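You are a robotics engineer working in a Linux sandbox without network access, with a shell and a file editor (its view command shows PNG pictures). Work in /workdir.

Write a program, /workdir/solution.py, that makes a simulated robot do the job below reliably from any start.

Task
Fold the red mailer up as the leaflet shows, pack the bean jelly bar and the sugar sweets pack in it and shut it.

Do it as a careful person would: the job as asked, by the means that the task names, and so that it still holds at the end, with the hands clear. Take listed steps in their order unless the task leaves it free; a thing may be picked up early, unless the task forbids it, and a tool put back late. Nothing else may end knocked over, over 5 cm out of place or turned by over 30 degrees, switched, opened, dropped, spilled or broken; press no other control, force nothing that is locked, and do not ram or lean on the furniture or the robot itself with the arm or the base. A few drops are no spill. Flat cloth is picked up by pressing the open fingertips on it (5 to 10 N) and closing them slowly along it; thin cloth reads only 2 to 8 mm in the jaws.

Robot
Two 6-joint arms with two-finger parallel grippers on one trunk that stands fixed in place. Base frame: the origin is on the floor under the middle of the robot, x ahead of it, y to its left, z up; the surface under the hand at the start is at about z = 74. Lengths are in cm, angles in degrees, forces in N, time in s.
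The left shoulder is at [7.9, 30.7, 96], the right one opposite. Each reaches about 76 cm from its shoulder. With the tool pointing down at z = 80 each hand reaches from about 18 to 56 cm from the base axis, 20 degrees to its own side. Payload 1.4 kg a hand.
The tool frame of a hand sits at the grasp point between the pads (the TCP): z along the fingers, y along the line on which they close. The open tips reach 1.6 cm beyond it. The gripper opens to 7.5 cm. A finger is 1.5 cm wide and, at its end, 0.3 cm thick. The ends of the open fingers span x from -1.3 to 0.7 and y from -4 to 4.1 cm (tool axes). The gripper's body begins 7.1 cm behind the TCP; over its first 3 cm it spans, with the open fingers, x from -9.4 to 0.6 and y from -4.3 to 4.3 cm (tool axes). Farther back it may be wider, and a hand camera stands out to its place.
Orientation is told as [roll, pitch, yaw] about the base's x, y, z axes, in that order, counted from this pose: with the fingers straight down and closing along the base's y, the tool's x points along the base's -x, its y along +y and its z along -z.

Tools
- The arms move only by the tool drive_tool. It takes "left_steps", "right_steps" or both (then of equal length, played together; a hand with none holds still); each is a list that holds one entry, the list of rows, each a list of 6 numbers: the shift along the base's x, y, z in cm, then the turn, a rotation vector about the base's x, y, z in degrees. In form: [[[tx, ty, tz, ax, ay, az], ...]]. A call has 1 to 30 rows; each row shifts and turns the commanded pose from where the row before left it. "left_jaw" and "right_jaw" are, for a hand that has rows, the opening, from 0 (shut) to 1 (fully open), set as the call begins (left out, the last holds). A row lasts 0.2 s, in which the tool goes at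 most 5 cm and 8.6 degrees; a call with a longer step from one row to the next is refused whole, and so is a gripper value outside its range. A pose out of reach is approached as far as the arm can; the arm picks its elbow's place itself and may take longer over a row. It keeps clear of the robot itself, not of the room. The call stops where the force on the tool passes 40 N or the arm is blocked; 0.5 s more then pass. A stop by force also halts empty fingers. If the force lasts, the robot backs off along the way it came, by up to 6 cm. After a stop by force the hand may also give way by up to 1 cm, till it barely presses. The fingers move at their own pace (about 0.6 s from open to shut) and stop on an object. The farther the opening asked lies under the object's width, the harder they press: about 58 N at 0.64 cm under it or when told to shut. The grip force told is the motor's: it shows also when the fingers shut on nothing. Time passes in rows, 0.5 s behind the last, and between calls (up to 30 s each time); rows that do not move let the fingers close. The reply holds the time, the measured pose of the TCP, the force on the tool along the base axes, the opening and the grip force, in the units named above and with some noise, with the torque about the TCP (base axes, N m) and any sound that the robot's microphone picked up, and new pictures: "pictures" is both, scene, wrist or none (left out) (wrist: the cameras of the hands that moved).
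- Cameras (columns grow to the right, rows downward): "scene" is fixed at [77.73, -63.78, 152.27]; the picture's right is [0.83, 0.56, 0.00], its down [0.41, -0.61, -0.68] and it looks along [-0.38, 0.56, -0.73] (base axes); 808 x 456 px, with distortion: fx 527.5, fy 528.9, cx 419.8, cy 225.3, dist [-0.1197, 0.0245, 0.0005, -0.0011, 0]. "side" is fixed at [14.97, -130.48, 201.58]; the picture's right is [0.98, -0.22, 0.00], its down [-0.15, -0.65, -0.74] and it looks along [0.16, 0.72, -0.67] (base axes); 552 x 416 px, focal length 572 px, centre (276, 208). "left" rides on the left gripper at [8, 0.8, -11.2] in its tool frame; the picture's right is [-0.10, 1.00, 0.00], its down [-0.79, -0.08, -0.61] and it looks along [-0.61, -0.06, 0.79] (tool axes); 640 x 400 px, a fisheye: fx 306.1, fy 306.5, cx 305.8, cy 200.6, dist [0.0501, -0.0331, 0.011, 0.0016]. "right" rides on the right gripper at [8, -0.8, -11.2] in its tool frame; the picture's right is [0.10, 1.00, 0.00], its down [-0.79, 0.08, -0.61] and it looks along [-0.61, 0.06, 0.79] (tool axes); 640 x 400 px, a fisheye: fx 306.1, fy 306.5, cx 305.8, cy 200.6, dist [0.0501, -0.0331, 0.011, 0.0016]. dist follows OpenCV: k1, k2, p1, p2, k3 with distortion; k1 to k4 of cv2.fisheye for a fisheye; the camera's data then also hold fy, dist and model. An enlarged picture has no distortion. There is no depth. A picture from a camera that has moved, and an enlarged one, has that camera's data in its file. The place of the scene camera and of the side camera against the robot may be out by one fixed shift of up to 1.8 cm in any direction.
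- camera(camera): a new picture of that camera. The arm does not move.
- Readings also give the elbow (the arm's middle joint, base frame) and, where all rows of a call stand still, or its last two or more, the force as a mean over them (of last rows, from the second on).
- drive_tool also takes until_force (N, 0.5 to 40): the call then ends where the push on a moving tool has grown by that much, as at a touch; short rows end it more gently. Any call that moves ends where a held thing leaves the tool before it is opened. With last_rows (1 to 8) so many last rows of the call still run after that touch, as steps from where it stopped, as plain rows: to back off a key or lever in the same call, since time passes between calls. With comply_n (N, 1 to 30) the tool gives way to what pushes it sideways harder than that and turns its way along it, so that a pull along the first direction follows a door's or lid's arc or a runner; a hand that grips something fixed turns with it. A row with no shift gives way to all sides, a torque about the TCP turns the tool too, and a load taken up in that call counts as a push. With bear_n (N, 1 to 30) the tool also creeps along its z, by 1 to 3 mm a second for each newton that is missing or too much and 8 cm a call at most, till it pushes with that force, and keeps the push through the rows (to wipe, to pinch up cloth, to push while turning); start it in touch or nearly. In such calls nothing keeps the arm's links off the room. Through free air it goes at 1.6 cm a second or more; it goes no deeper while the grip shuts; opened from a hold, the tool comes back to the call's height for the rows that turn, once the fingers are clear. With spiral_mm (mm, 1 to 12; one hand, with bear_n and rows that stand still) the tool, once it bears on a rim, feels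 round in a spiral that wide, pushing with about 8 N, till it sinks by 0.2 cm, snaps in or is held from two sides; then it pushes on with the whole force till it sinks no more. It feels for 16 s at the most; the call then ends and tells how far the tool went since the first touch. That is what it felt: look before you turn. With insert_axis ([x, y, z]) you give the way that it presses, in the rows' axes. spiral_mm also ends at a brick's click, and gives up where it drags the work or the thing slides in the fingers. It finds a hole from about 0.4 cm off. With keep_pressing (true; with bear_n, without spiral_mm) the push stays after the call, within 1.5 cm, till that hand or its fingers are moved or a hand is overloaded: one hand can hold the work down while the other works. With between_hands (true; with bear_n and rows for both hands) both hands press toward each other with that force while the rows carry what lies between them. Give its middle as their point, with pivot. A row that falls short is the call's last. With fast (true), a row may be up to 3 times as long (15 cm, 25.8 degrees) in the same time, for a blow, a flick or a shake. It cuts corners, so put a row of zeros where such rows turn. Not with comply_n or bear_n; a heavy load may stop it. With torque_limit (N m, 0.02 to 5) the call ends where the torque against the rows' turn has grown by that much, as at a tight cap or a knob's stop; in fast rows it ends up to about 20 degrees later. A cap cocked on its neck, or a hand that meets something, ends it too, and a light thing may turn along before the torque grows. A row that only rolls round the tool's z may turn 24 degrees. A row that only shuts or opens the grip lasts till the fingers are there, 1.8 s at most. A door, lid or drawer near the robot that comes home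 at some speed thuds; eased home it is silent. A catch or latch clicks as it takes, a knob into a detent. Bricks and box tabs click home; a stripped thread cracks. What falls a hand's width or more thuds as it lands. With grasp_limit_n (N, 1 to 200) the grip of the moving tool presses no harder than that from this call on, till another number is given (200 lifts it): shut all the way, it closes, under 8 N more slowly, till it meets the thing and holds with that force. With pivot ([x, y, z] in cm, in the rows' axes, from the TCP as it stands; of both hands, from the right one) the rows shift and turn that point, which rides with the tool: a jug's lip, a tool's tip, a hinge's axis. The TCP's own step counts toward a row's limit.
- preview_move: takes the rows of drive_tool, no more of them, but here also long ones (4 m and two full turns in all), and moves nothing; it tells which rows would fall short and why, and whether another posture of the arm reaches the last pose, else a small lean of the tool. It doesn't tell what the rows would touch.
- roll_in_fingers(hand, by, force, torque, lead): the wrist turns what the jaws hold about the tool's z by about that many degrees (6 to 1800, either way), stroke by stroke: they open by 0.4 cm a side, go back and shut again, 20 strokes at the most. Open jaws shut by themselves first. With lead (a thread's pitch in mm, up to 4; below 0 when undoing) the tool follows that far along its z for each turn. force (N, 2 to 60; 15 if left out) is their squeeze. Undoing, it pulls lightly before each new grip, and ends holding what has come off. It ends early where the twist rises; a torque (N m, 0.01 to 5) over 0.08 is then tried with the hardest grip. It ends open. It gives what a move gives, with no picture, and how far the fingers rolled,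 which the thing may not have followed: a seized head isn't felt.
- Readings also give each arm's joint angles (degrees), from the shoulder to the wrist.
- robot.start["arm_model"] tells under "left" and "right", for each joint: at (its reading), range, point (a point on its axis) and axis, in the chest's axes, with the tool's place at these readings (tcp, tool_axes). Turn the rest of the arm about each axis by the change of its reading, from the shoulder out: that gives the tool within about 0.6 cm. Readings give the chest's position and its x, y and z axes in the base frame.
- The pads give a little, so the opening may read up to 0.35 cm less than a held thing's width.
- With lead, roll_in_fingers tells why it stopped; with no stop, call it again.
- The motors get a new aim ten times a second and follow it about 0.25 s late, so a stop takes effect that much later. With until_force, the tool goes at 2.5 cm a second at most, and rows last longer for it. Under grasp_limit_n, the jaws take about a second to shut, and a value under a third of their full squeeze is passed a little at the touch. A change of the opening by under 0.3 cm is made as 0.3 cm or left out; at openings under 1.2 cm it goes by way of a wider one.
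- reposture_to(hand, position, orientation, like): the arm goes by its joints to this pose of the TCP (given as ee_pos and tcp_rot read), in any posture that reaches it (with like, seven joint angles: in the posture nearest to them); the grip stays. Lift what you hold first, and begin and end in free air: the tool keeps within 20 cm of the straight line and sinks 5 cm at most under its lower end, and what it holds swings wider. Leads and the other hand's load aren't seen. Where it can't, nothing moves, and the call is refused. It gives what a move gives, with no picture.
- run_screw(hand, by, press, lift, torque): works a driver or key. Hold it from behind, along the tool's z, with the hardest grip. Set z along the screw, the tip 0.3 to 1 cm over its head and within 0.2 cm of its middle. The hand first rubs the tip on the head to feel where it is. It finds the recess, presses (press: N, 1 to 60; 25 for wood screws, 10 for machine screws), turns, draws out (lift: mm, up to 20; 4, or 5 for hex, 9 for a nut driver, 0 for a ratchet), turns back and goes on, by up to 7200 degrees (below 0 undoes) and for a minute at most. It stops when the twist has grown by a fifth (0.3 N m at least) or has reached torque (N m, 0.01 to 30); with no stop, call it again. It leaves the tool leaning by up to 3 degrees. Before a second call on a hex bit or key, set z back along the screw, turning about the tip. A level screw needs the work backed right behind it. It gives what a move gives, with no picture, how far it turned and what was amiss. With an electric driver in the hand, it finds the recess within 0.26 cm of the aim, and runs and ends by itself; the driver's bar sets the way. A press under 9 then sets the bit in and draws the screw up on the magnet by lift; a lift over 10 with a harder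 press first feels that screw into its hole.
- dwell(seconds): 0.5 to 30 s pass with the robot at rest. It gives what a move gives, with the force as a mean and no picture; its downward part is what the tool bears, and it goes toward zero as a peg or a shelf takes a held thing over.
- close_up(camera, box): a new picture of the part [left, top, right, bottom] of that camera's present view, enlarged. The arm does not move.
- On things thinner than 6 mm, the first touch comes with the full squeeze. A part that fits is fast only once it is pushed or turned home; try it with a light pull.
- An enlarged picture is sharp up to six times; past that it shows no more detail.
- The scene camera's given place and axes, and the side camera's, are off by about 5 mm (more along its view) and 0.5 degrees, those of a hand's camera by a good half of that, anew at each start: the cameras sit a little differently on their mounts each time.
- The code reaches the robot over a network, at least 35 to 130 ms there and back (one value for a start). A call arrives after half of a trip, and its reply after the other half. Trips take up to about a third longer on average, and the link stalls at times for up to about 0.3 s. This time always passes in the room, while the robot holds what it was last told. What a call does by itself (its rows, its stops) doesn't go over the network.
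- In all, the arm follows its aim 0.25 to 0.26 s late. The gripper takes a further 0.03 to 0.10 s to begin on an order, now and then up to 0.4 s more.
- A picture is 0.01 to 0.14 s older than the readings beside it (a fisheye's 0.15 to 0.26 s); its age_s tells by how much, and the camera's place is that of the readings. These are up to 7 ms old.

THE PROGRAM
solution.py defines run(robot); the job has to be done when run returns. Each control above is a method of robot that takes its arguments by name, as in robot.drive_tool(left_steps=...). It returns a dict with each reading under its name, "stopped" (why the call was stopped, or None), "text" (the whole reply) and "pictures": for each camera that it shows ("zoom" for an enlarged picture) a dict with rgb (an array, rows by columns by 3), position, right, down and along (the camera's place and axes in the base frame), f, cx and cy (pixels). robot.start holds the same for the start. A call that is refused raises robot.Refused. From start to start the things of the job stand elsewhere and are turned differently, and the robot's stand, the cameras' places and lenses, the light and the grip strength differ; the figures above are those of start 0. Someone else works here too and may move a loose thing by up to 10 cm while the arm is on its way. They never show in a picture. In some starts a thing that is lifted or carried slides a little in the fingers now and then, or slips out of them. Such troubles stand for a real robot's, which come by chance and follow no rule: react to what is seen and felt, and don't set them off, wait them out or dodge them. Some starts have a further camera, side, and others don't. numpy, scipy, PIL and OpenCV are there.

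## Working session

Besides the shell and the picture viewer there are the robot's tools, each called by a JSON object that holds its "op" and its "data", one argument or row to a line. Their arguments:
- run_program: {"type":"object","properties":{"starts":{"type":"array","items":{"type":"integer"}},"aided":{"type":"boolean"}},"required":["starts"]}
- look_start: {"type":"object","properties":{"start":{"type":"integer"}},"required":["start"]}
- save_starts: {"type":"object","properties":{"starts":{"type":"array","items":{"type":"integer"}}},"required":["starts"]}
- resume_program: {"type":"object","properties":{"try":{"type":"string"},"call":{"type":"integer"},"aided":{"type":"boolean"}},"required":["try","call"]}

Start 0 reads:
t: 0.0
left_ee_pos: [29.34, 40.81, 95.23]
left_tcp_rot: [0.4, 0.5, 0.1]
left_ft_force: [-0.3, -0.4, 0.7]
left_torque: [0.03, 0.03, 0.01]
left_finger_gap: 7.51
left_gripper_force: 0.2
left_joint angles: [-21.1, 6.3, 0.0, 104.4, 69.7, 90.5, -21.0]
left_elbow: [10.59, 31.71, 122.22]
right_ee_pos: [21.83, -50.88, 97.4]
right_tcp_rot: [-0.7, 0.3, -0.3]
right_ft_force: [0.3, -0.2, 0.3]
right_torque: [0.01, 0.01, -0.03]
right_finger_gap: 7.51
right_gripper_force: 0.1
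right_joint angles: [-45.5, 3.8, 0.0, 102.0, 73.8, 90.7, -45.2]
right_elbow: [8.61, -32.7, 122.31]
chest position: [-0.0, 0.02, 95.99]
chest axes: [[1.0, -0.0004, 0.0], [0.0004, 1.0, 0.0], [0.0, 0.0, 1.0]]
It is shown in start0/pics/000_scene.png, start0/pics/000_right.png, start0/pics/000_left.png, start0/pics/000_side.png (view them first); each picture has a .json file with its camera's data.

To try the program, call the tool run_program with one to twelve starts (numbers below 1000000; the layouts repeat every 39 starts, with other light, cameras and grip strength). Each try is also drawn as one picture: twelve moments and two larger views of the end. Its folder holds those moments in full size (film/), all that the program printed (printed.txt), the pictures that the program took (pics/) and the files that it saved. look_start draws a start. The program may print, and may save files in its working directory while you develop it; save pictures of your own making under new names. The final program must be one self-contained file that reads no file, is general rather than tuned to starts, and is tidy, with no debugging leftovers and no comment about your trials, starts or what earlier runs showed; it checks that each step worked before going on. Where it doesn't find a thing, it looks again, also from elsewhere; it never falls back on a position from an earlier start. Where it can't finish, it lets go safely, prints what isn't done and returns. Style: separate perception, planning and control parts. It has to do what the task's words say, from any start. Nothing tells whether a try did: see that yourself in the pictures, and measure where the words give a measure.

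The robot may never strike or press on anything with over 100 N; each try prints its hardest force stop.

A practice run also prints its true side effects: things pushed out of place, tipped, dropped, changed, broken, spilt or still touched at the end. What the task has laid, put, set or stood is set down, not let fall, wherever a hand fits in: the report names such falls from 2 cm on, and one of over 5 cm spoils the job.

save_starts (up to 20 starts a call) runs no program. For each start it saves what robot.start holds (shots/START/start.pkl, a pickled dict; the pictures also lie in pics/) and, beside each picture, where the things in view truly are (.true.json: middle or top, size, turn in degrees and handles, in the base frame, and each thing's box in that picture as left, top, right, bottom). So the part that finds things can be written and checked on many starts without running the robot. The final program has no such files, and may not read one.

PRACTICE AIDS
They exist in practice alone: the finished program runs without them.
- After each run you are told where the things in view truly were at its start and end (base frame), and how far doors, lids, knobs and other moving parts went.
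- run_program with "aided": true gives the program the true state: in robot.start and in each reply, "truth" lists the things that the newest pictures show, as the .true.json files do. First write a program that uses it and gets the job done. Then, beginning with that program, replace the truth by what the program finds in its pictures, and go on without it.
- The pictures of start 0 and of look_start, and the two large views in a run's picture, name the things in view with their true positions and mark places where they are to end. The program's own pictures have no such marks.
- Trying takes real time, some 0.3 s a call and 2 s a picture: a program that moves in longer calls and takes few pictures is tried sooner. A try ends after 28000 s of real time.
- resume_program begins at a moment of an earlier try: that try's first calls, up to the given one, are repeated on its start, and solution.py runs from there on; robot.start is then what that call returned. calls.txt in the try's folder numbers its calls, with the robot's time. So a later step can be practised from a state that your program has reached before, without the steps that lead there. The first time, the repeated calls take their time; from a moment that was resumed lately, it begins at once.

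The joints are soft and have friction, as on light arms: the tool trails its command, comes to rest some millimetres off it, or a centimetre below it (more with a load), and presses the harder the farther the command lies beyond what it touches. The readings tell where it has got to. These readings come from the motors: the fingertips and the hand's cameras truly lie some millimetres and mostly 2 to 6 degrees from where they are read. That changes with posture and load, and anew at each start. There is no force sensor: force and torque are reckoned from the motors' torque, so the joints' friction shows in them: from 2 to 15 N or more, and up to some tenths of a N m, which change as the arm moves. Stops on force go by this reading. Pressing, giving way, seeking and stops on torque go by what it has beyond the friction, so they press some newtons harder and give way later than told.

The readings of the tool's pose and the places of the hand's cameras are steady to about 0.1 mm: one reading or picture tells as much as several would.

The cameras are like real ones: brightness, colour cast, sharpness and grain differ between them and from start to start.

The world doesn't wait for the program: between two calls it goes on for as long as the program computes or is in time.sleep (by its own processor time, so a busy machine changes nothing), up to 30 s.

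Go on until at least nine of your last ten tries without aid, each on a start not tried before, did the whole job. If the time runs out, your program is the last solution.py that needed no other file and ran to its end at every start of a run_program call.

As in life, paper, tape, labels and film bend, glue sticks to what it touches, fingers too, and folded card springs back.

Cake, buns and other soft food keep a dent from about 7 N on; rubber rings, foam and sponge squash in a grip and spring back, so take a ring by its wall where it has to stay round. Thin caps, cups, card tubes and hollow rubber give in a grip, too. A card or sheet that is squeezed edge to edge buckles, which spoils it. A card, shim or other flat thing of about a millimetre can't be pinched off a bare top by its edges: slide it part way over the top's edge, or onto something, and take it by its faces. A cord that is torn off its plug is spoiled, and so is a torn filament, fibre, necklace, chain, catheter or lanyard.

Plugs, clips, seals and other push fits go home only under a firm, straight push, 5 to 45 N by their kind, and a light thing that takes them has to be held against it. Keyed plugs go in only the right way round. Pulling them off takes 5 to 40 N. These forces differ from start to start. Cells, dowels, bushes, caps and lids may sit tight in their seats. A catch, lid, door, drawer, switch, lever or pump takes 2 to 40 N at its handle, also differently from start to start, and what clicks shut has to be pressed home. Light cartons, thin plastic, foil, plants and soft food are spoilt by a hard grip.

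```bash
cd /workdir; ls -laR . | head -60; cat start0/pics/*.json; nproc; free -g; python3 -c "import sys,cv2,numpy,scipy;print(sys.version,cv2.__version__,numpy.__version__,scipy.__version__)"
```

```text
.:
total 16
drwxr-xr-x  4 agent agent 4096 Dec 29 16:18 .
drwxr-xr-x 22 root  root  4096 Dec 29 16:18 ..
drwxr-xr-x  2 agent agent 4096 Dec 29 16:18 pics
drwxr-xr-x  3 agent agent 4096 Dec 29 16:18 start0

./pics:
total 8
drwxr-xr-x 2 agent agent 4096 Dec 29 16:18 .
drwxr-xr-x 4 agent agent 4096 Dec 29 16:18 ..

./start0:
total 12
drwxr-xr-x 3 agent agent 4096 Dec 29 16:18 .
drwxr-xr-x 4 agent agent 4096 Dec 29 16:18 ..
drwxr-xr-x 2 agent agent 4096 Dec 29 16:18 pics

./start0/pics:
total 1572
drwxr-xr-x 2 agent agent   4096 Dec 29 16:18 .
drwxr-xr-x 3 agent agent   4096 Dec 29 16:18 ..
-rw-r--r-- 1 agent agent    272 Jan  1  1970 000_left.json
-rw-r--r-- 1 agent agent 347568 Jan  1  1970 000_left.png
-rw-r--r-- 1 agent agent    272 Jan  1  1970 000_right.json
-rw-r--r-- 1 agent agent 360311 Jan  1  1970 000_right.png
-rw-r--r-- 1 agent agent    274 Jan  1  1970 000_scene.json
-rw-r--r-- 1 agent agent 539689 Jan  1  1970 000_scene.png
-rw-r--r-- 1 agent agent    195 Jan  1  1970 000_side.json
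-rw-r--r-- 1 agent agent 331986 Jan  1  1970 000_side.png
{"position": [21.47, 41.62, 106.56], "right": [0.0969, 0.9953, 0.0044], "down": [0.7924, -0.0797, 0.6048], "along": [0.6023, -0.0551, -0.7964], "f": 306.1, "cx": 305.8, "cy": 200.6, "fy": 306.5, "dist": [0.0501, -0.0331, 0.011, 0.0016], "model": "fisheye", "age_s": 0.188}{"position": [13.91, -51.42, 108.6], "right": [-0.0915, 0.9957, -0.0132], "down": [0.7901, 0.0807, 0.6077], "along": [0.6061, 0.0453, -0.7941], "f": 306.1, "cx": 305.8, "cy": 200.6, "fy": 306.5, "dist": [0.0501, -0.0331, 0.011, 0.0016], "model": "fisheye", "age_s": 0.247}{"position": [77.73, -63.78, 152.27], "right": [0.828, 0.5607, 0.0], "down": [0.4103, -0.6059, -0.6816], "along": [-0.3822, 0.5644, -0.7317], "f": 527.5, "cx": 419.8, "cy": 225.3, "fy": 528.9, "dist": [-0.1197, 0.0245, 0.0005, -0.0011, 0], "model": "radial", "age_s": 0.123}{"position": [14.97, -130.48, 201.58], "right": [0.9755, -0.22, 0.0], "down": [-0.1474, -0.6538, -0.7422], "along": [0.1632, 0.724, -0.6702], "f": 571.5, "cx": 276.0, "cy": 208.0, "age_s": 0.125}2
               total        used        free      shared  buff/cache   available
Mem:               3           0           3           0           0           3
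Swap:              0           0           0
3.13.15 (main, Aug  5 2026, 12:25:43) [GCC 15.3.0] 4.12.0 2.3.5 1.16.1
```

View /workdir/start0/pics/000_scene.png

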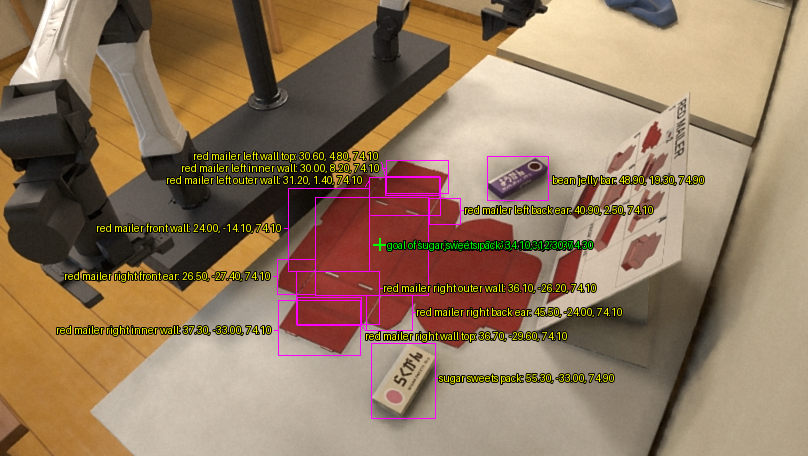

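View /workdir/start0/pics/000_right.png

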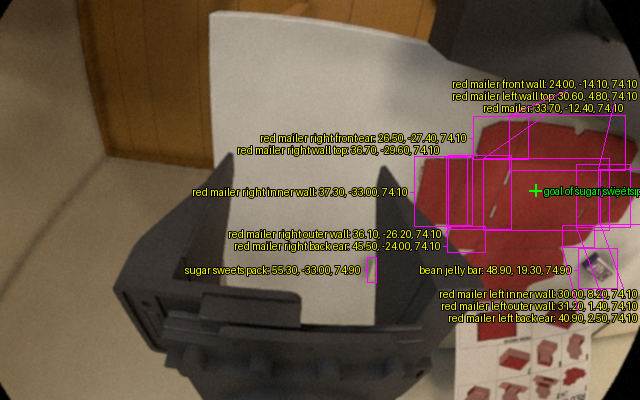

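View /workdir/start0/pics/000_left.png

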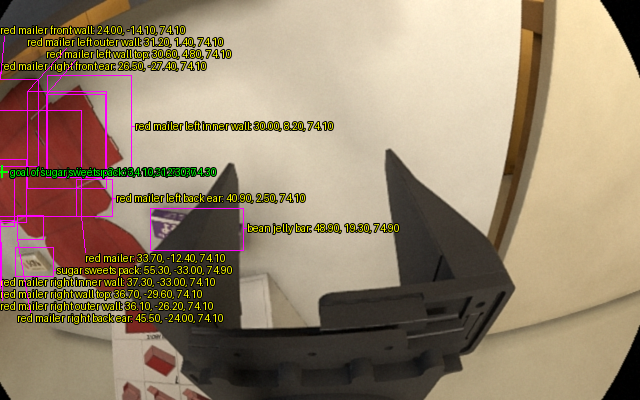

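View /workdir/start0/pics/000_side.png

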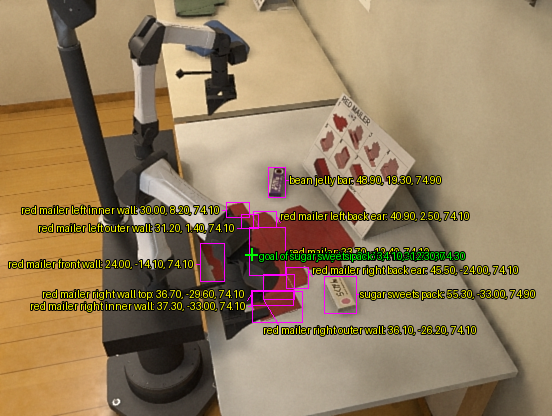

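{"op": "save_starts", "data": {
  "starts": [0,1,2,3,4,5,6,7,8,9,10,11,12,13,14,15,16,17,18,19]
}}

```text
shots/0: start.pkl, pics/000_scene.true.json, pics/000_right.true.json, pics/000_left.true.json, pics/000_side.true.json
shots/1: start.pkl, pics/000_scene.true.json, pics/000_right.true.json, pics/000_left.true.json, pics/000_side.true.json
shots/2: start.pkl, pics/000_scene.true.json, pics/000_right.true.json, pics/000_left.true.json, pics/000_side.true.json
shots/3: start.pkl, pics/000_scene.true.json, pics/000_right.true.json, pics/000_left.true.json, pics/000_side.true.json
shots/4: start.pkl, pics/000_scene.true.json, pics/000_right.true.json, pics/000_left.true.json, pics/000_side.true.json
shots/5: start.pkl, pics/000_scene.true.json, pics/000_right.true.json, pics/000_left.true.json, pics/000_side.true.json
shots/6: start.pkl, pics/000_scene.true.json, pics/000_right.true.json, pics/000_left.true.json, pics/000_side.true.json
shots/7: start.pkl, pics/000_scene.true.json, pics/000_right.true.json, pics/000_left.true.json, pics/000_side.true.json
shots/8: start.pkl, pics/000_scene.true.json, pics/000_right.true.json, pics/000_left.true.json, pics/000_side.true.json
shots/9: start.pkl, pics/000_scene.true.json, pics/000_right.true.json, pics/000_left.true.json, pics/000_side.true.json
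shots/10: start.pkl, pics/000_scene.true.json, pics/000_right.true.json, pics/000_left.true.json, pics/000_side.true.json
shots/11: start.pkl, pics/000_scene.true.json, pics/000_right.true.json, pics/000_left.true.json, pics/000_side.true.json
shots/12: start.pkl, pics/000_scene.true.json, pics/000_right.true.json, pics/000_left.true.json, pics/000_side.true.json
shots/13: start.pkl, pics/000_scene.true.json, pics/000_right.true.json, pics/000_left.true.json, pics/000_side.true.json
shots/14: start.pkl, pics/000_scene.true.json, pics/000_right.true.json, pics/000_left.true.json, pics/000_side.true.json
shots/15: start.pkl, pics/000_scene.true.json, pics/000_right.true.json, pics/000_left.true.json, pics/000_side.true.json
shots/16: start.pkl, pics/000_scene.true.json, pics/000_right.true.json, pics/000_left.true.json, pics/000_side.true.json
shots/17: start.pkl, pics/000_scene.true.json, pics/000_right.true.json, pics/000_left.true.json, pics/000_side.true.json
shots/18: start.pkl, pics/000_scene.true.json, pics/000_right.true.json, pics/000_left.true.json, pics/000_side.true.json
shots/19: start.pkl, pics/000_scene.true.json, pics/000_right.true.json, pics/000_left.true.json, pics/000_side.true.json
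```

```bash
cd /workdir; ls -R shots | head -40
```

```text
shots:
0
1
10
11
12
13
14
15
16
17
18
19
2
3
4
5
6
7
8
9

shots/0:
pics
start.pkl

shots/0/pics:
000_left.json
000_left.png
000_left.true.json
000_right.json
000_right.png
000_right.true.json
000_scene.json
000_scene.png
000_scene.true.json
000_side.json
000_side.png
000_side.true.json
```

```bash
cd /workdir; cat shots/0/pics/000_scene.true.json; echo; python3 -c "
import pickle
s=pickle.load(open('shots/0/start.pkl','rb'))
for k,v in s.items():
    if k=='pictures':
        for c,p in v.items(): print(c,{a:(b if a!='rgb' else b.shape) for a,b in p.items()})
    else: print(k,':',v)
"
```

```text
{"time_s": 0.0, "things": [{"name": "red mailer", "centre": [33.7, -12.4, 74.1], "size": [21.6, 13.3, 0.3], "yaw": -80.0, "tilt": 0, "foot_top_z": [74.0, 74.3], "box": [315, 197, 428, 295]}, {"name": "bean jelly bar", "centre": [48.9, 19.3, 74.9], "size": [14.0, 4.5, 1.9], "yaw": 72.0, "tilt": 0, "foot_top_z": [74.0, 75.9], "box": [487, 156, 548, 200]}, {"name": "red mailer inside", "top": [34.1, -12.3, 74.3], "size": [17.2, 10.6], "yaw": -80.0}, {"name": "sugar sweets pack", "centre": [55.3, -33.0, 74.9], "size": [11.0, 5.2, 1.8], "yaw": 94.0, "tilt": 0, "foot_top_z": [74.0, 75.8], "box": [371, 343, 435, 418]}, {"name": "red mailer right inner wall", "centre": [37.3, -33.0, 74.1], "handles": [[37.7, -35.3, 74.1]], "moves": "turns", "axis": [-0.98, -0.17, 0.0], "pivot": [36.8, -30.0, 74.1], "now": 0.0, "shut_open": [90.0, 0.0], "box": [278, 300, 360, 355]}, {"name": "red mailer right front ear", "centre": [26.5, -27.4, 74.1], "handles": [[27.3, -29.7, 74.1]], "moves": "turns", "axis": [-0.98, -0.17, 0.0], "pivot": [25.8, -24.5, 74.1], "now": -0.0, "shut_open": [90.0, 0.0], "box": [277, 259, 315, 294]}, {"name": "red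 mailer right wall top", "centre": [36.7, -29.6, 74.1], "moves": "turns", "axis": [-0.98, -0.17, 0.0], "pivot": [36.6, -29.3, 74.1], "now": 0.0, "shut_open": [90.0, 0.0], "box": [297, 297, 361, 325]}, {"name": "red mailer right outer wall", "centre": [36.1, -26.2, 74.1], "moves": "turns", "axis": [-0.98, -0.17, 0.0], "pivot": [35.5, -23.1, 74.1], "now": 0.0, "shut_open": [90.0, 0.0], "box": [296, 271, 379, 324]}, {"name": "red mailer left inner wall", "centre": [30.0, 8.2, 74.1], "handles": [[29.6, 10.5, 74.1]], "moves": "turns", "axis": [0.98, 0.17, 0.0], "pivot": [30.6, 5.1, 74.1], "now": 0.0, "shut_open": [90.0, 0.0], "box": [386, 160, 448, 193]}, {"name": "red mailer left wall top", "centre": [30.6, 4.8, 74.1], "moves": "turns", "axis": [0.98, 0.17, 0.0], "pivot": [30.7, 4.5, 74.1], "now": 0.0, "shut_open": [90.0, 0.0], "box": [385, 176, 439, 195]}, {"name": "red mailer right back ear", "centre": [45.5, -24.0, 74.1], "handles": [[45.6, -26.5, 74.1]], "moves": "turns", "axis": [-0.98, -0.17, 0.0], "pivot": [45.2, -21.0, 74.1], "now": 0.0, "shut_open": [90.0, 0.0], "box": [366, 295, 412, 330]}, {"name": "red mailer left outer wall", "centre": [31.2, 1.4, 74.1], "moves": "turns", "axis": [0.98, 0.17, 0.0], "pivot": [31.8, -1.7, 74.1], "now": 0.0, "shut_open": [90.0, 0.0], "box": [369, 177, 440, 215]}, {"name": "red mailer left back ear", "centre": [40.9, 2.5, 74.1], "handles": [[40.0, 4.9, 74.1]], "moves": "turns", "axis": [0.98, 0.17, 0.0], "pivot": [41.6, -0.4, 74.1], "now": 0.0, "shut_open": [90.0, 0.0], "box": [429, 198, 460, 224]}, {"name": "red mailer front wall", "centre": [24.0, -14.1, 74.1], "moves": "turns", "axis": [-0.17, 0.98, 0.0], "pivot": [27.1, -13.6, 74.1], "now": 0.0, "shut_open": [90.0, 0.0], "box": [288, 188, 369, 271]}]}
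stopped : None
text : t: 0.0
left_ee_pos: [29.34, 40.81, 95.23]
left_tcp_rot: [0.4, 0.5, 0.1]
left_ft_force: [-0.3, -0.4, 0.7]
left_torque: [0.03, 0.03, 0.01]
left_finger_gap: 7.51
left_gripper_force: 0.2
left_joint angles: [-21.1, 6.3, 0.0, 104.4, 69.7, 90.5, -21.0]
left_elbow: [10.59, 31.71, 122.22]
right_ee_pos: [21.83, -50.88, 97.4]
right_tcp_rot: [-0.7, 0.3, -0.3]
right_ft_force: [0.3, -0.2, 0.3]
right_torque: [0.01, 0.01, -0.03]
right_finger_gap: 7.51
right_gripper_force: 0.1
right_joint angles: [-45.5, 3.8, 0.0, 102.0, 73.8, 90.7, -45.2]
right_elbow: [8.61, -32.7, 122.31]
chest position: [-0.0, 0.02, 95.99]
chest axes: [[1.0, -0.0004, 0.0], [0.0004, 1.0, 0.0], [0.0, 0.0, 1.0]]
t : 0.0
left_ee_pos : [29.34, 40.81, 95.23]
left_tcp_rot : [0.4, 0.5, 0.1]
left_ft_force : [-0.3, -0.4, 0.7]
left_torque : [0.03, 0.03, 0.01]
left_finger_gap : 7.51
left_gripper_force : 0.2
left_joint angles : [-21.1, 6.3, 0.0, 104.4, 69.7, 90.5, -21.0]
left_elbow : [10.59, 31.71, 122.22]
right_ee_pos : [21.83, -50.88, 97.4]
right_tcp_rot : [-0.7, 0.3, -0.3]
right_ft_force : [0.3, -0.2, 0.3]
right_torque : [0.01, 0.01, -0.03]
right_finger_gap : 7.51
right_gripper_force : 0.1
right_joint angles : [-45.5, 3.8, 0.0, 102.0, 73.8, 90.7, -45.2]
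right_elbow : [8.61, -32.7, 122.31]
chest position : [-0.0, 0.02, 95.99]
chest axes : [[1.0, -0.0004, 0.0], [0.0004, 1.0, 0.0], [0.0, 0.0, 1.0]]
scene {'position': array([ 77.73, -63.78, 152.27]), 'right': array([0.828 , 0.5607, 0.    ]), 'down': array([ 0.4103, -0.6059, -0.6816]), 'along': array([-0.3822,  0.5644, -0.7317]), 'f': 527.5, 'cx': 419.8, 'cy': 225.3, 'fy': 528.9, 'dist': array([-0.1197,  0.0245,  0.0005, -0.0011,  0.    ]), 'model': 'radial', 'age_s': 0.123, 'rgb': (456, 808, 3)}
right {'position': array([ 13.91, -51.42, 108.6 ]), 'right': array([-0.0915,  0.9957, -0.0132]), 'down': array([0.7901, 0.0807, 0.6077]), 'along': array([ 0.6061,  0.0453, -0.7941]), 'f': 306.1, 'cx': 305.8, 'cy': 200.6, 'fy': 306.5, 'dist': array([ 0.0501, -0.0331,  0.011 ,  0.0016]), 'model': 'fisheye', 'age_s': 0.247, 'rgb': (400, 640, 3)}
left {'position': array([ 21.47,  41.62, 106.56]), 'right': array([0.0969, 0.9953, 0.0044]), 'down': array([ 0.7924, -0.0797,  0.6048]), 'along': array([ 0.6023, -0.0551, -0.7964]), 'f': 306.1, 'cx': 305.8, 'cy': 200.6, 'fy': 306.5, 'dist': array([ 0.0501, -0.0331,  0.011 ,  0.0016]), 'model': 'fisheye', 'age_s': 0.188, 'rgb': (400, 640, 3)}
side {'position': array([  14.97, -130.48,  201.58]), 'right': array([ 0.9755, -0.22  ,  0.    ]), 'down': array([-0.1474, -0.6538, -0.7422]), 'along': array([ 0.1632,  0.724 , -0.6702]), 'f': 571.5, 'cx': 276.0, 'cy': 208.0, 'age_s': 0.125, 'rgb': (416, 552, 3)}
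arm_model : {'left': {'at': [-21.07, 6.26, 0.0, 104.4, 69.71, 90.55, -20.97], 'range': [[-148.0, 173.0], [-88.0, 118.0], [0.0, 0.0], [2.0, 175.0], [-88.0, 88.0], [2.0, 178.0], [-118.0, 118.0]], 'point': [[6.0, 30.0, -4.09], [7.87, 30.72, 0.0], [7.87, 30.72, 0.0], [10.55, 31.75, 26.24], [33.92, 40.76, 23.21], [37.56, 42.16, 15.79], [33.84, 40.76, 12.28]], 'axis': [[0.0, 0.0, -1.0], [-0.3595, 0.9331, 0.0], [0.0, 0.0, 0.0], [-0.3595, 0.9331, 0.0], [-0.3595, 0.9331, 0.0], [0.9331, 0.3595, -0.0064], [0.0094, -0.0066, 0.9999]], 'slides': [False, False, False, False, False, False, False], 'tcp': [29.32, 40.84, -0.78], 'tool_axes': [[-1.0, -0.0017, 0.0094], [-0.0016, 1.0, 0.0066], [-0.0094, 0.0066, -0.9999]]}, 'right': {'at': [-45.49, 3.84, 0.0, 102.05, 73.81, 90.69, -45.19], 'range': [[-148.0, 173.0], [-88.0, 118.0], [0.0, 0.0], [2.0, 175.0], [-88.0, 88.0], [2.0, 178.0], [-118.0, 118.0]], 'point': [[6.0, -30.0, -4.09], [7.4, -31.42, 0.0], [7.4, -31.42, 0.0], [8.64, -32.68, 26.34], [26.31, -50.66, 25.41], [29.11, -53.51, 18.03], [26.32, -50.73, 14.48]], 'axis': [[0.0, 0.0, 1.0], [0.7131, 0.7011, 0.0], [0.0, 0.0, 0.0], [0.7131, 0.7011, 0.0], [0.7131, 0.7011, 0.0], [-0.7011, 0.7131, -0.0053], [-0.0049, -0.0123, -0.9999]], 'slides': [False, False, False, False, False, False, False], 'tcp': [21.86, -50.87, 1.4], 'tool_axes': [[-1.0, 0.0053, 0.0048], [0.0053, 0.9999, -0.0123], [-0.0049, -0.0123, -0.9999]]}}
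```

```bash
cd /workdir; mkdir -p tmp; python3 -c "
from PIL import Image
for k in range(2):
    M=Image.new('RGB',(808*2,456*3))
    for i in range(6):
        M.paste(Image.open(f'shots/{k*6+i}/pics/000_scene.png'),((i%2)*808,(i//2)*456))
    M.save(f'tmp/m{k}.png')
"
```

```text
(no output)
```

View /workdir/tmp/m0.png

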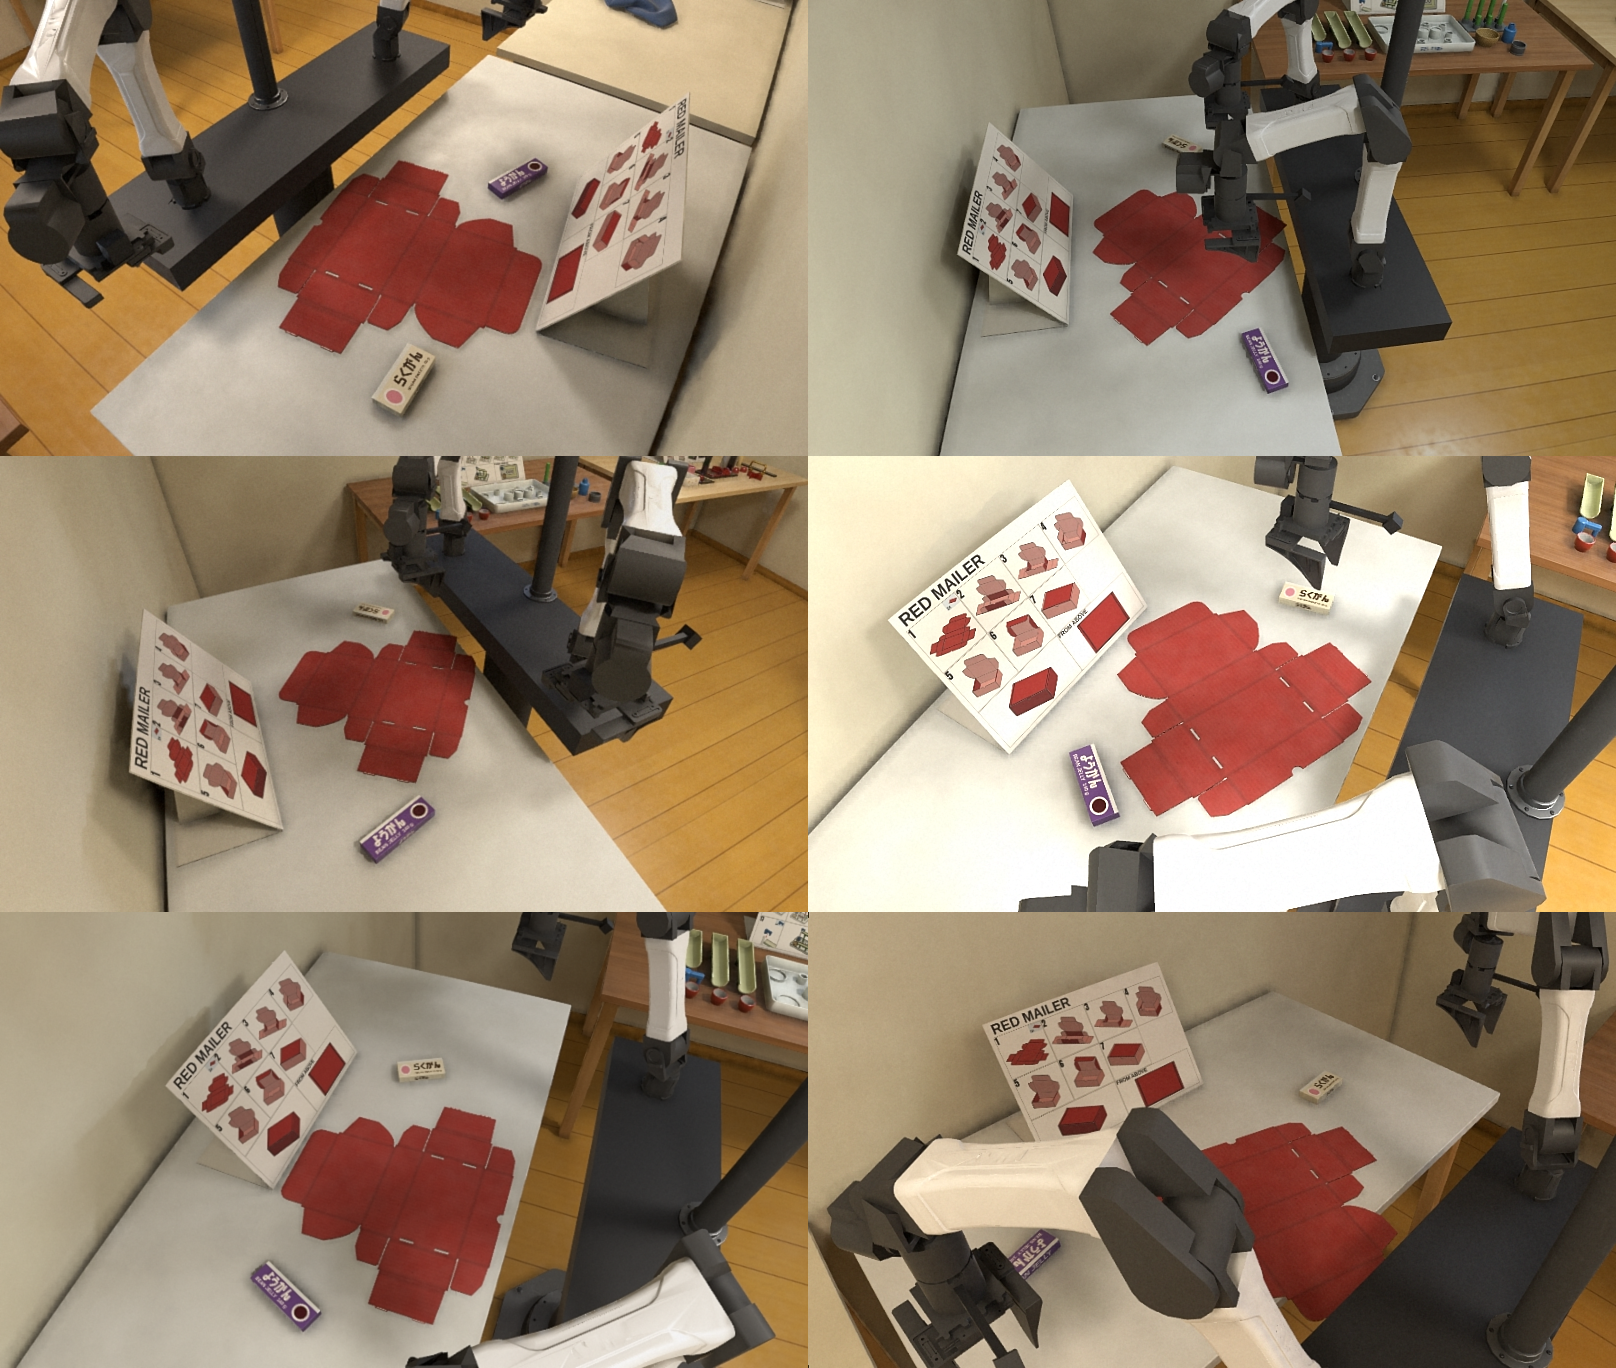

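{"op": "save_starts", "data": {
  "starts": [20,21,22,23,24,25,26,27,28,29,30,31,32,33,34,35,36,37,38,39]
}}

```text
shots/20: start.pkl, pics/000_scene.true.json, pics/000_right.true.json, pics/000_left.true.json, pics/000_side.true.json
shots/21: start.pkl, pics/000_scene.true.json, pics/000_right.true.json, pics/000_left.true.json, pics/000_side.true.json
shots/22: start.pkl, pics/000_scene.true.json, pics/000_right.true.json, pics/000_left.true.json, pics/000_side.true.json
shots/23: start.pkl, pics/000_scene.true.json, pics/000_right.true.json, pics/000_left.true.json, pics/000_side.true.json
shots/24: start.pkl, pics/000_scene.true.json, pics/000_right.true.json, pics/000_left.true.json, pics/000_side.true.json
shots/25: start.pkl, pics/000_scene.true.json, pics/000_right.true.json, pics/000_left.true.json, pics/000_side.true.json
shots/26: start.pkl, pics/000_scene.true.json, pics/000_right.true.json, pics/000_left.true.json, pics/000_side.true.json
shots/27: start.pkl, pics/000_scene.true.json, pics/000_right.true.json, pics/000_left.true.json, pics/000_side.true.json
shots/28: start.pkl, pics/000_scene.true.json, pics/000_right.true.json, pics/000_left.true.json, pics/000_side.true.json
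shots/29: start.pkl, pics/000_scene.true.json, pics/000_right.true.json, pics/000_left.true.json, pics/000_side.true.json
shots/30: start.pkl, pics/000_scene.true.json, pics/000_right.true.json, pics/000_left.true.json, pics/000_side.true.json
shots/31: start.pkl, pics/000_scene.true.json, pics/000_right.true.json, pics/000_left.true.json, pics/000_side.true.json
shots/32: start.pkl, pics/000_scene.true.json, pics/000_right.true.json, pics/000_left.true.json, pics/000_side.true.json
shots/33: start.pkl, pics/000_scene.true.json, pics/000_right.true.json, pics/000_left.true.json, pics/000_side.true.json
shots/34: start.pkl, pics/000_scene.true.json, pics/000_right.true.json, pics/000_left.true.json, pics/000_side.true.json
shots/35: start.pkl, pics/000_scene.true.json, pics/000_right.true.json, pics/000_left.true.json, pics/000_side.true.json
shots/36: start.pkl, pics/000_scene.true.json, pics/000_right.true.json, pics/000_left.true.json, pics/000_side.true.json
shots/37: start.pkl, pics/000_scene.true.json, pics/000_right.true.json, pics/000_left.true.json, pics/000_side.true.json
shots/38: start.pkl, pics/000_scene.true.json, pics/000_right.true.json, pics/000_left.true.json, pics/000_side.true.json
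shots/39: start.pkl, pics/000_scene.true.json, pics/000_right.true.json, pics/000_left.true.json, pics/000_side.true.json
```

```bash
cd /workdir; cat > tmp/tab.py <<'E'
import json,glob,pickle,numpy as np
names=set()
for s in range(40):
    T={}
    for f in glob.glob(f'shots/{s}/pics/*.true.json'):
        for t in json.load(open(f))['things']: T[t['name']]=t
    st=pickle.load(open(f'shots/{s}/start.pkl','rb'))
    names|=set(T)
    def g(n):
        t=T.get(n)
        return f"{t['centre']} {t['size']} {t['yaw']}" if t else None
    fw=T.get('red mailer front wall')
    m=T.get('red mailer')
    d=None
    if fw and m:
        v=np.array(m['centre'])-fw['pivot']; d=round(np.degrees(np.arctan2(v[1],v[0])))
    print(s,g('red mailer'),'back dir',d,'|',g('bean jelly bar'),'|',g('sugar sweets pack'),'|',st['chest position'], 'side' in st['pictures'])
print(names)
E
python3 tmp/tab.py
```

```text
0 [33.7, -12.4, 74.1] [21.6, 13.3, 0.3] -80.0 back dir 10 | [48.9, 19.3, 74.9] [14.0, 4.5, 1.9] 72.0 | [55.3, -33.0, 74.9] [11.0, 5.2, 1.8] 94.0 | [-0.0, 0.02, 95.99] True
1 [38.4, 13.3, 74.1] [21.6, 13.3, 0.3] -139.0 back dir -49 | [28.5, 40.2, 74.9] [14.0, 4.5, 1.9] 104.0 | [40.8, -32.3, 74.9] [11.0, 5.2, 1.8] -41.0 | [-0.0, 0.01, 96.0] True
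2 [35.8, 10.4, 74.1] [21.6, 13.3, 0.3] -127.0 back dir -37 | [51.9, 41.3, 74.9] [14.0, 4.5, 1.9] -161.0 | [34.2, -24.0, 74.9] [11.0, 5.2, 1.8] -46.0 | [-0.01, 0.01, 95.99] True
3 [41.5, 0.1, 74.1] [21.6, 13.3, 0.3] -118.0 back dir -28 | [59.3, 24.3, 74.9] [14.0, 4.5, 1.9] 141.0 | [44.5, -32.8, 74.9] [11.0, 5.2, 1.8] -173.0 | [0.01, -0.0, 96.0] True
4 [42.6, 4.4, 74.1] [21.6, 13.3, 0.3] -89.0 back dir None | [62.5, 32.5, 74.9] [14.0, 4.5, 1.9] 159.0 | [57.9, -27.8, 74.9] [11.0, 5.2, 1.8] -153.0 | [0.01, 0.01, 96.01] True
5 [48.2, -7.3, 74.1] [21.6, 13.3, 0.3] 73.0 back dir None | [62.0, 37.3, 74.9] [14.0, 4.5, 1.9] 104.0 | [58.8, -39.5, 74.9] [11.0, 5.2, 1.8] -85.0 | [-0.01, -0.01, 96.01] True
6 [46.6, 15.0, 74.1] [21.6, 13.3, 0.3] -146.0 back dir -55 | [57.1, 40.2, 74.9] [14.0, 4.5, 1.9] 151.0 | [41.4, -30.4, 74.9] [11.0, 5.2, 1.8] 99.0 | [0.02, -0.01, 96.01] True
7 [44.2, -16.1, 74.1] [21.6, 13.3, 0.3] -124.0 back dir -33 | [40.1, 14.2, 74.9] [14.0, 4.5, 1.9] -105.0 | [50.3, -48.3, 74.9] [11.0, 5.2, 1.8] 144.0 | [-0.01, -0.0, 96.0] True
8 [41.2, -12.3, 74.1] [21.6, 13.3, 0.3] -102.0 back dir -12 | [53.4, 21.4, 74.9] [14.0, 4.5, 1.9] 106.0 | [53.4, -49.1, 74.9] [11.0, 5.2, 1.8] 80.0 | [0.01, -0.01, 96.0] True
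9 [38.7, -14.6, 74.1] [21.6, 13.3, 0.3] -65.0 back dir 25 | [49.0, 28.7, 74.9] [14.0, 4.5, 1.9] -178.0 | [38.6, -44.0, 74.9] [11.0, 5.2, 1.8] -160.0 | [-0.01, 0.0, 96.0] True
10 [44.5, -3.0, 74.1] [21.6, 13.3, 0.3] -155.0 back dir -64 | [60.5, 34.4, 74.9] [14.0, 4.5, 1.9] 18.0 | [50.8, -47.5, 74.9] [11.0, 5.2, 1.8] -141.0 | [0.0, 0.01, 95.99] True
11 [38.6, -7.7, 74.1] [21.6, 13.3, 0.3] -93.0 back dir -3 | [48.5, 24.5, 74.9] [14.0, 4.5, 1.9] -112.0 | [49.5, -49.6, 74.9] [11.0, 5.2, 1.8] -12.0 | [0.0, -0.01, 95.98] True
12 [43.7, -1.0, 74.1] [21.6, 13.3, 0.3] -86.0 back dir 3 | [51.2, 23.9, 74.9] [14.0, 4.5, 1.9] 130.0 | [42.2, -33.6, 74.9] [11.0, 5.2, 1.8] 109.0 | [-0.0, 0.02, 96.0] True
13 [35.5, 11.1, 74.1] [21.6, 13.3, 0.3] 156.0 back dir None | [38.8, 47.3, 74.9] [14.0, 4.5, 1.9] 43.0 | [47.3, -32.5, 74.9] [11.0, 5.2, 1.8] 57.0 | [0.01, -0.02, 95.99] True
14 [30.6, -2.6, 74.1] [21.6, 13.3, 0.3] -66.0 back dir 23 | [55.0, 23.1, 74.9] [14.0, 4.5, 1.9] -47.0 | [29.0, -34.7, 74.9] [11.0, 5.2, 1.8] 41.0 | [0.0, -0.0, 96.01] True
15 [37.2, -4.1, 74.1] [21.6, 13.3, 0.3] -1.0 back dir 89 | [40.8, 40.4, 74.9] [14.0, 4.5, 1.9] 106.0 | [52.7, -25.3, 74.9] [11.0, 5.2, 1.8] 88.0 | [-0.0, 0.01, 95.99] True
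16 [38.6, -3.2, 74.1] [21.6, 13.3, 0.3] -55.0 back dir None | [65.7, 22.2, 74.9] [14.0, 4.5, 1.9] -22.0 | [45.2, -31.6, 74.9] [11.0, 5.2, 1.8] -176.0 | [-0.01, -0.02, 96.0] True
17 [30.4, -12.6, 74.1] [21.6, 13.3, 0.3] -110.0 back dir -20 | [39.4, 30.1, 74.9] [14.0, 4.5, 1.9] 108.0 | [37.8, -56.8, 74.9] [11.0, 5.2, 1.8] 141.0 | [-0.01, -0.01, 96.01] True
18 [39.9, 5.2, 74.1] [21.6, 13.3, 0.3] -63.0 back dir 27 | [50.4, 46.3, 74.9] [14.0, 4.5, 1.9] -165.0 | [57.3, -25.8, 74.9] [11.0, 5.2, 1.8] 140.0 | [-0.0, -0.0, 96.0] True
19 [42.9, -1.6, 74.1] [21.6, 13.3, 0.3] 63.0 back dir 153 | [28.8, 31.8, 74.9] [14.0, 4.5, 1.9] 9.0 | [30.5, -48.5, 74.9] [11.0, 5.2, 1.8] -51.0 | [-0.01, 0.01, 96.02] True
20 [37.8, -4.8, 74.1] [21.6, 13.3, 0.3] -115.0 back dir -25 | [56.3, 29.6, 74.9] [14.0, 4.5, 1.9] -80.0 | [61.9, -43.7, 74.9] [11.0, 5.2, 1.8] -116.0 | [-0.0, -0.01, 96.0] True
21 [42.8, -3.2, 74.1] [21.6, 13.3, 0.3] -130.0 back dir None | [59.8, 28.8, 74.9] [14.0, 4.5, 1.9] 160.0 | [51.5, -38.9, 74.9] [11.0, 5.2, 1.8] 103.0 | [-0.01, -0.01, 95.99] True
22 [40.0, -3.9, 74.1] [21.6, 13.3, 0.3] -64.0 back dir 26 | [57.0, 26.3, 74.9] [14.0, 4.5, 1.9] -178.0 | [39.9, -37.0, 74.9] [11.0, 5.2, 1.8] 118.0 | [-0.02, -0.01, 96.0] True
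23 [26.0, 14.7, 74.1] [21.6, 13.3, 0.3] -105.0 back dir None | [46.5, 39.4, 74.9] [14.0, 4.5, 1.9] -156.0 | [25.3, -37.3, 74.9] [11.0, 5.2, 1.8] 164.0 | [0.01, 0.01, 95.99] True
24 [48.0, -14.9, 74.1] [21.6, 13.3, 0.3] 91.0 back dir None | [45.0, 29.4, 74.9] [14.0, 4.5, 1.9] -28.0 | [49.9, -47.2, 74.9] [11.0, 5.2, 1.8] 41.0 | [0.0, -0.0, 95.98] True
25 [45.3, 24.8, 74.1] [21.6, 13.3, 0.3] 154.0 back dir -116 | [47.8, 47.2, 74.9] [14.0, 4.5, 1.9] -2.0 | [60.5, -8.0, 74.9] [11.0, 5.2, 1.8] -169.0 | [0.0, -0.02, 96.01] True
26 [47.1, 0.8, 74.1] [21.6, 13.3, 0.3] 81.0 back dir None | [67.7, 27.8, 74.9] [14.0, 4.5, 1.9] 81.0 | [60.8, -32.5, 74.9] [11.0, 5.2, 1.8] -103.0 | [0.01, -0.02, 96.0] True
27 [46.8, -2.7, 74.1] [21.6, 13.3, 0.3] -52.0 back dir 37 | [56.4, 26.1, 74.9] [14.0, 4.5, 1.9] -165.0 | [54.6, -31.6, 74.9] [11.0, 5.2, 1.8] 130.0 | [0.01, -0.01, 95.99] True
28 [34.8, 5.5, 74.1] [21.6, 13.3, 0.3] -134.0 back dir -44 | [45.0, 32.3, 74.9] [14.0, 4.5, 1.9] 157.0 | [54.5, -30.6, 74.9] [11.0, 5.2, 1.8] 11.0 | [0.01, 0.01, 95.99] True
29 [42.7, -20.1, 74.1] [21.6, 13.3, 0.3] -63.0 back dir 27 | [52.8, 19.8, 74.9] [14.0, 4.5, 1.9] -139.0 | [58.1, -49.6, 74.9] [11.0, 5.2, 1.8] 125.0 | [-0.01, 0.0, 96.0] True
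30 [43.3, 0.3, 74.1] [21.6, 13.3, 0.3] -130.0 back dir -40 | [55.4, 35.9, 74.9] [14.0, 4.5, 1.9] -27.0 | [49.8, -35.0, 74.9] [11.0, 5.2, 1.8] 91.0 | [0.0, 0.02, 96.0] True
31 [37.5, -8.8, 74.1] [21.6, 13.3, 0.3] 25.0 back dir None | [36.5, 35.8, 74.9] [14.0, 4.5, 1.9] -13.0 | [56.0, -36.3, 74.9] [11.0, 5.2, 1.8] -120.0 | [0.01, -0.0, 96.02] True
32 [32.1, 7.5, 74.1] [21.6, 13.3, 0.3] -52.0 back dir 38 | [57.0, 38.1, 74.9] [14.0, 4.5, 1.9] -135.0 | [45.2, -32.9, 74.9] [11.0, 5.2, 1.8] 138.0 | [-0.0, -0.01, 96.0] True
33 [45.0, -7.4, 74.1] [21.6, 13.3, 0.3] 68.0 back dir None | [30.4, 30.4, 74.9] [14.0, 4.5, 1.9] -1.0 | [47.9, -36.5, 74.9] [11.0, 5.2, 1.8] 96.0 | [0.0, 0.0, 96.01] True
34 [41.9, 0.7, 74.1] [21.6, 13.3, 0.3] -82.0 back dir None | [71.5, 28.5, 74.9] [14.0, 4.5, 1.9] -64.0 | [62.5, -21.6, 74.9] [11.0, 5.2, 1.8] -139.0 | [-0.01, 0.01, 96.0] True
35 [35.9, -2.1, 74.1] [21.6, 13.3, 0.3] -111.0 back dir -20 | [44.2, 27.8, 74.9] [14.0, 4.5, 1.9] 115.0 | [55.1, -36.5, 74.9] [11.0, 5.2, 1.8] -159.0 | [0.01, 0.0, 96.0] True
36 [33.4, -7.5, 74.1] [21.6, 13.3, 0.3] -119.0 back dir -29 | [40.5, 31.7, 74.9] [14.0, 4.5, 1.9] -68.0 | [54.6, -39.3, 74.9] [11.0, 5.2, 1.8] -71.0 | [-0.01, 0.01, 96.0] True
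37 [40.0, -15.1, 74.1] [21.6, 13.3, 0.3] -58.0 back dir None | [50.8, 22.9, 74.9] [14.0, 4.5, 1.9] 21.0 | [53.8, -53.4, 74.9] [11.0, 5.2, 1.8] -4.0 | [-0.02, 0.01, 96.0] True
38 [43.4, 5.6, 74.1] [21.6, 13.3, 0.3] -99.0 back dir None | [61.3, 26.7, 74.9] [14.0, 4.5, 1.9] 78.0 | [47.4, -25.4, 74.9] [11.0, 5.2, 1.8] -170.0 | [0.0, 0.0, 96.0] True
39 [33.7, -12.4, 74.1] [21.6, 13.3, 0.3] -80.0 back dir 10 | [48.9, 19.3, 74.9] [14.0, 4.5, 1.9] 72.0 | [55.3, -33.0, 74.9] [11.0, 5.2, 1.8] 94.0 | [0.01, 0.01, 96.02] True
{'red mailer left wall top', 'red mailer right front ear', 'red mailer lid', 'red mailer left front ear', 'red mailer', 'red mailer front wall', 'red mailer left lid wing', 'red mailer tuck flap', 'red mailer right wall top', 'red mailer right lid wing', 'red mailer right inner wall', 'sugar sweets pack', 'red mailer inside', 'bean jelly bar', 'red mailer left back ear', 'red mailer back wall', 'red mailer left outer wall', 'red mailer right back ear', 'red mailer right outer wall', 'red mailer left inner wall'}
```

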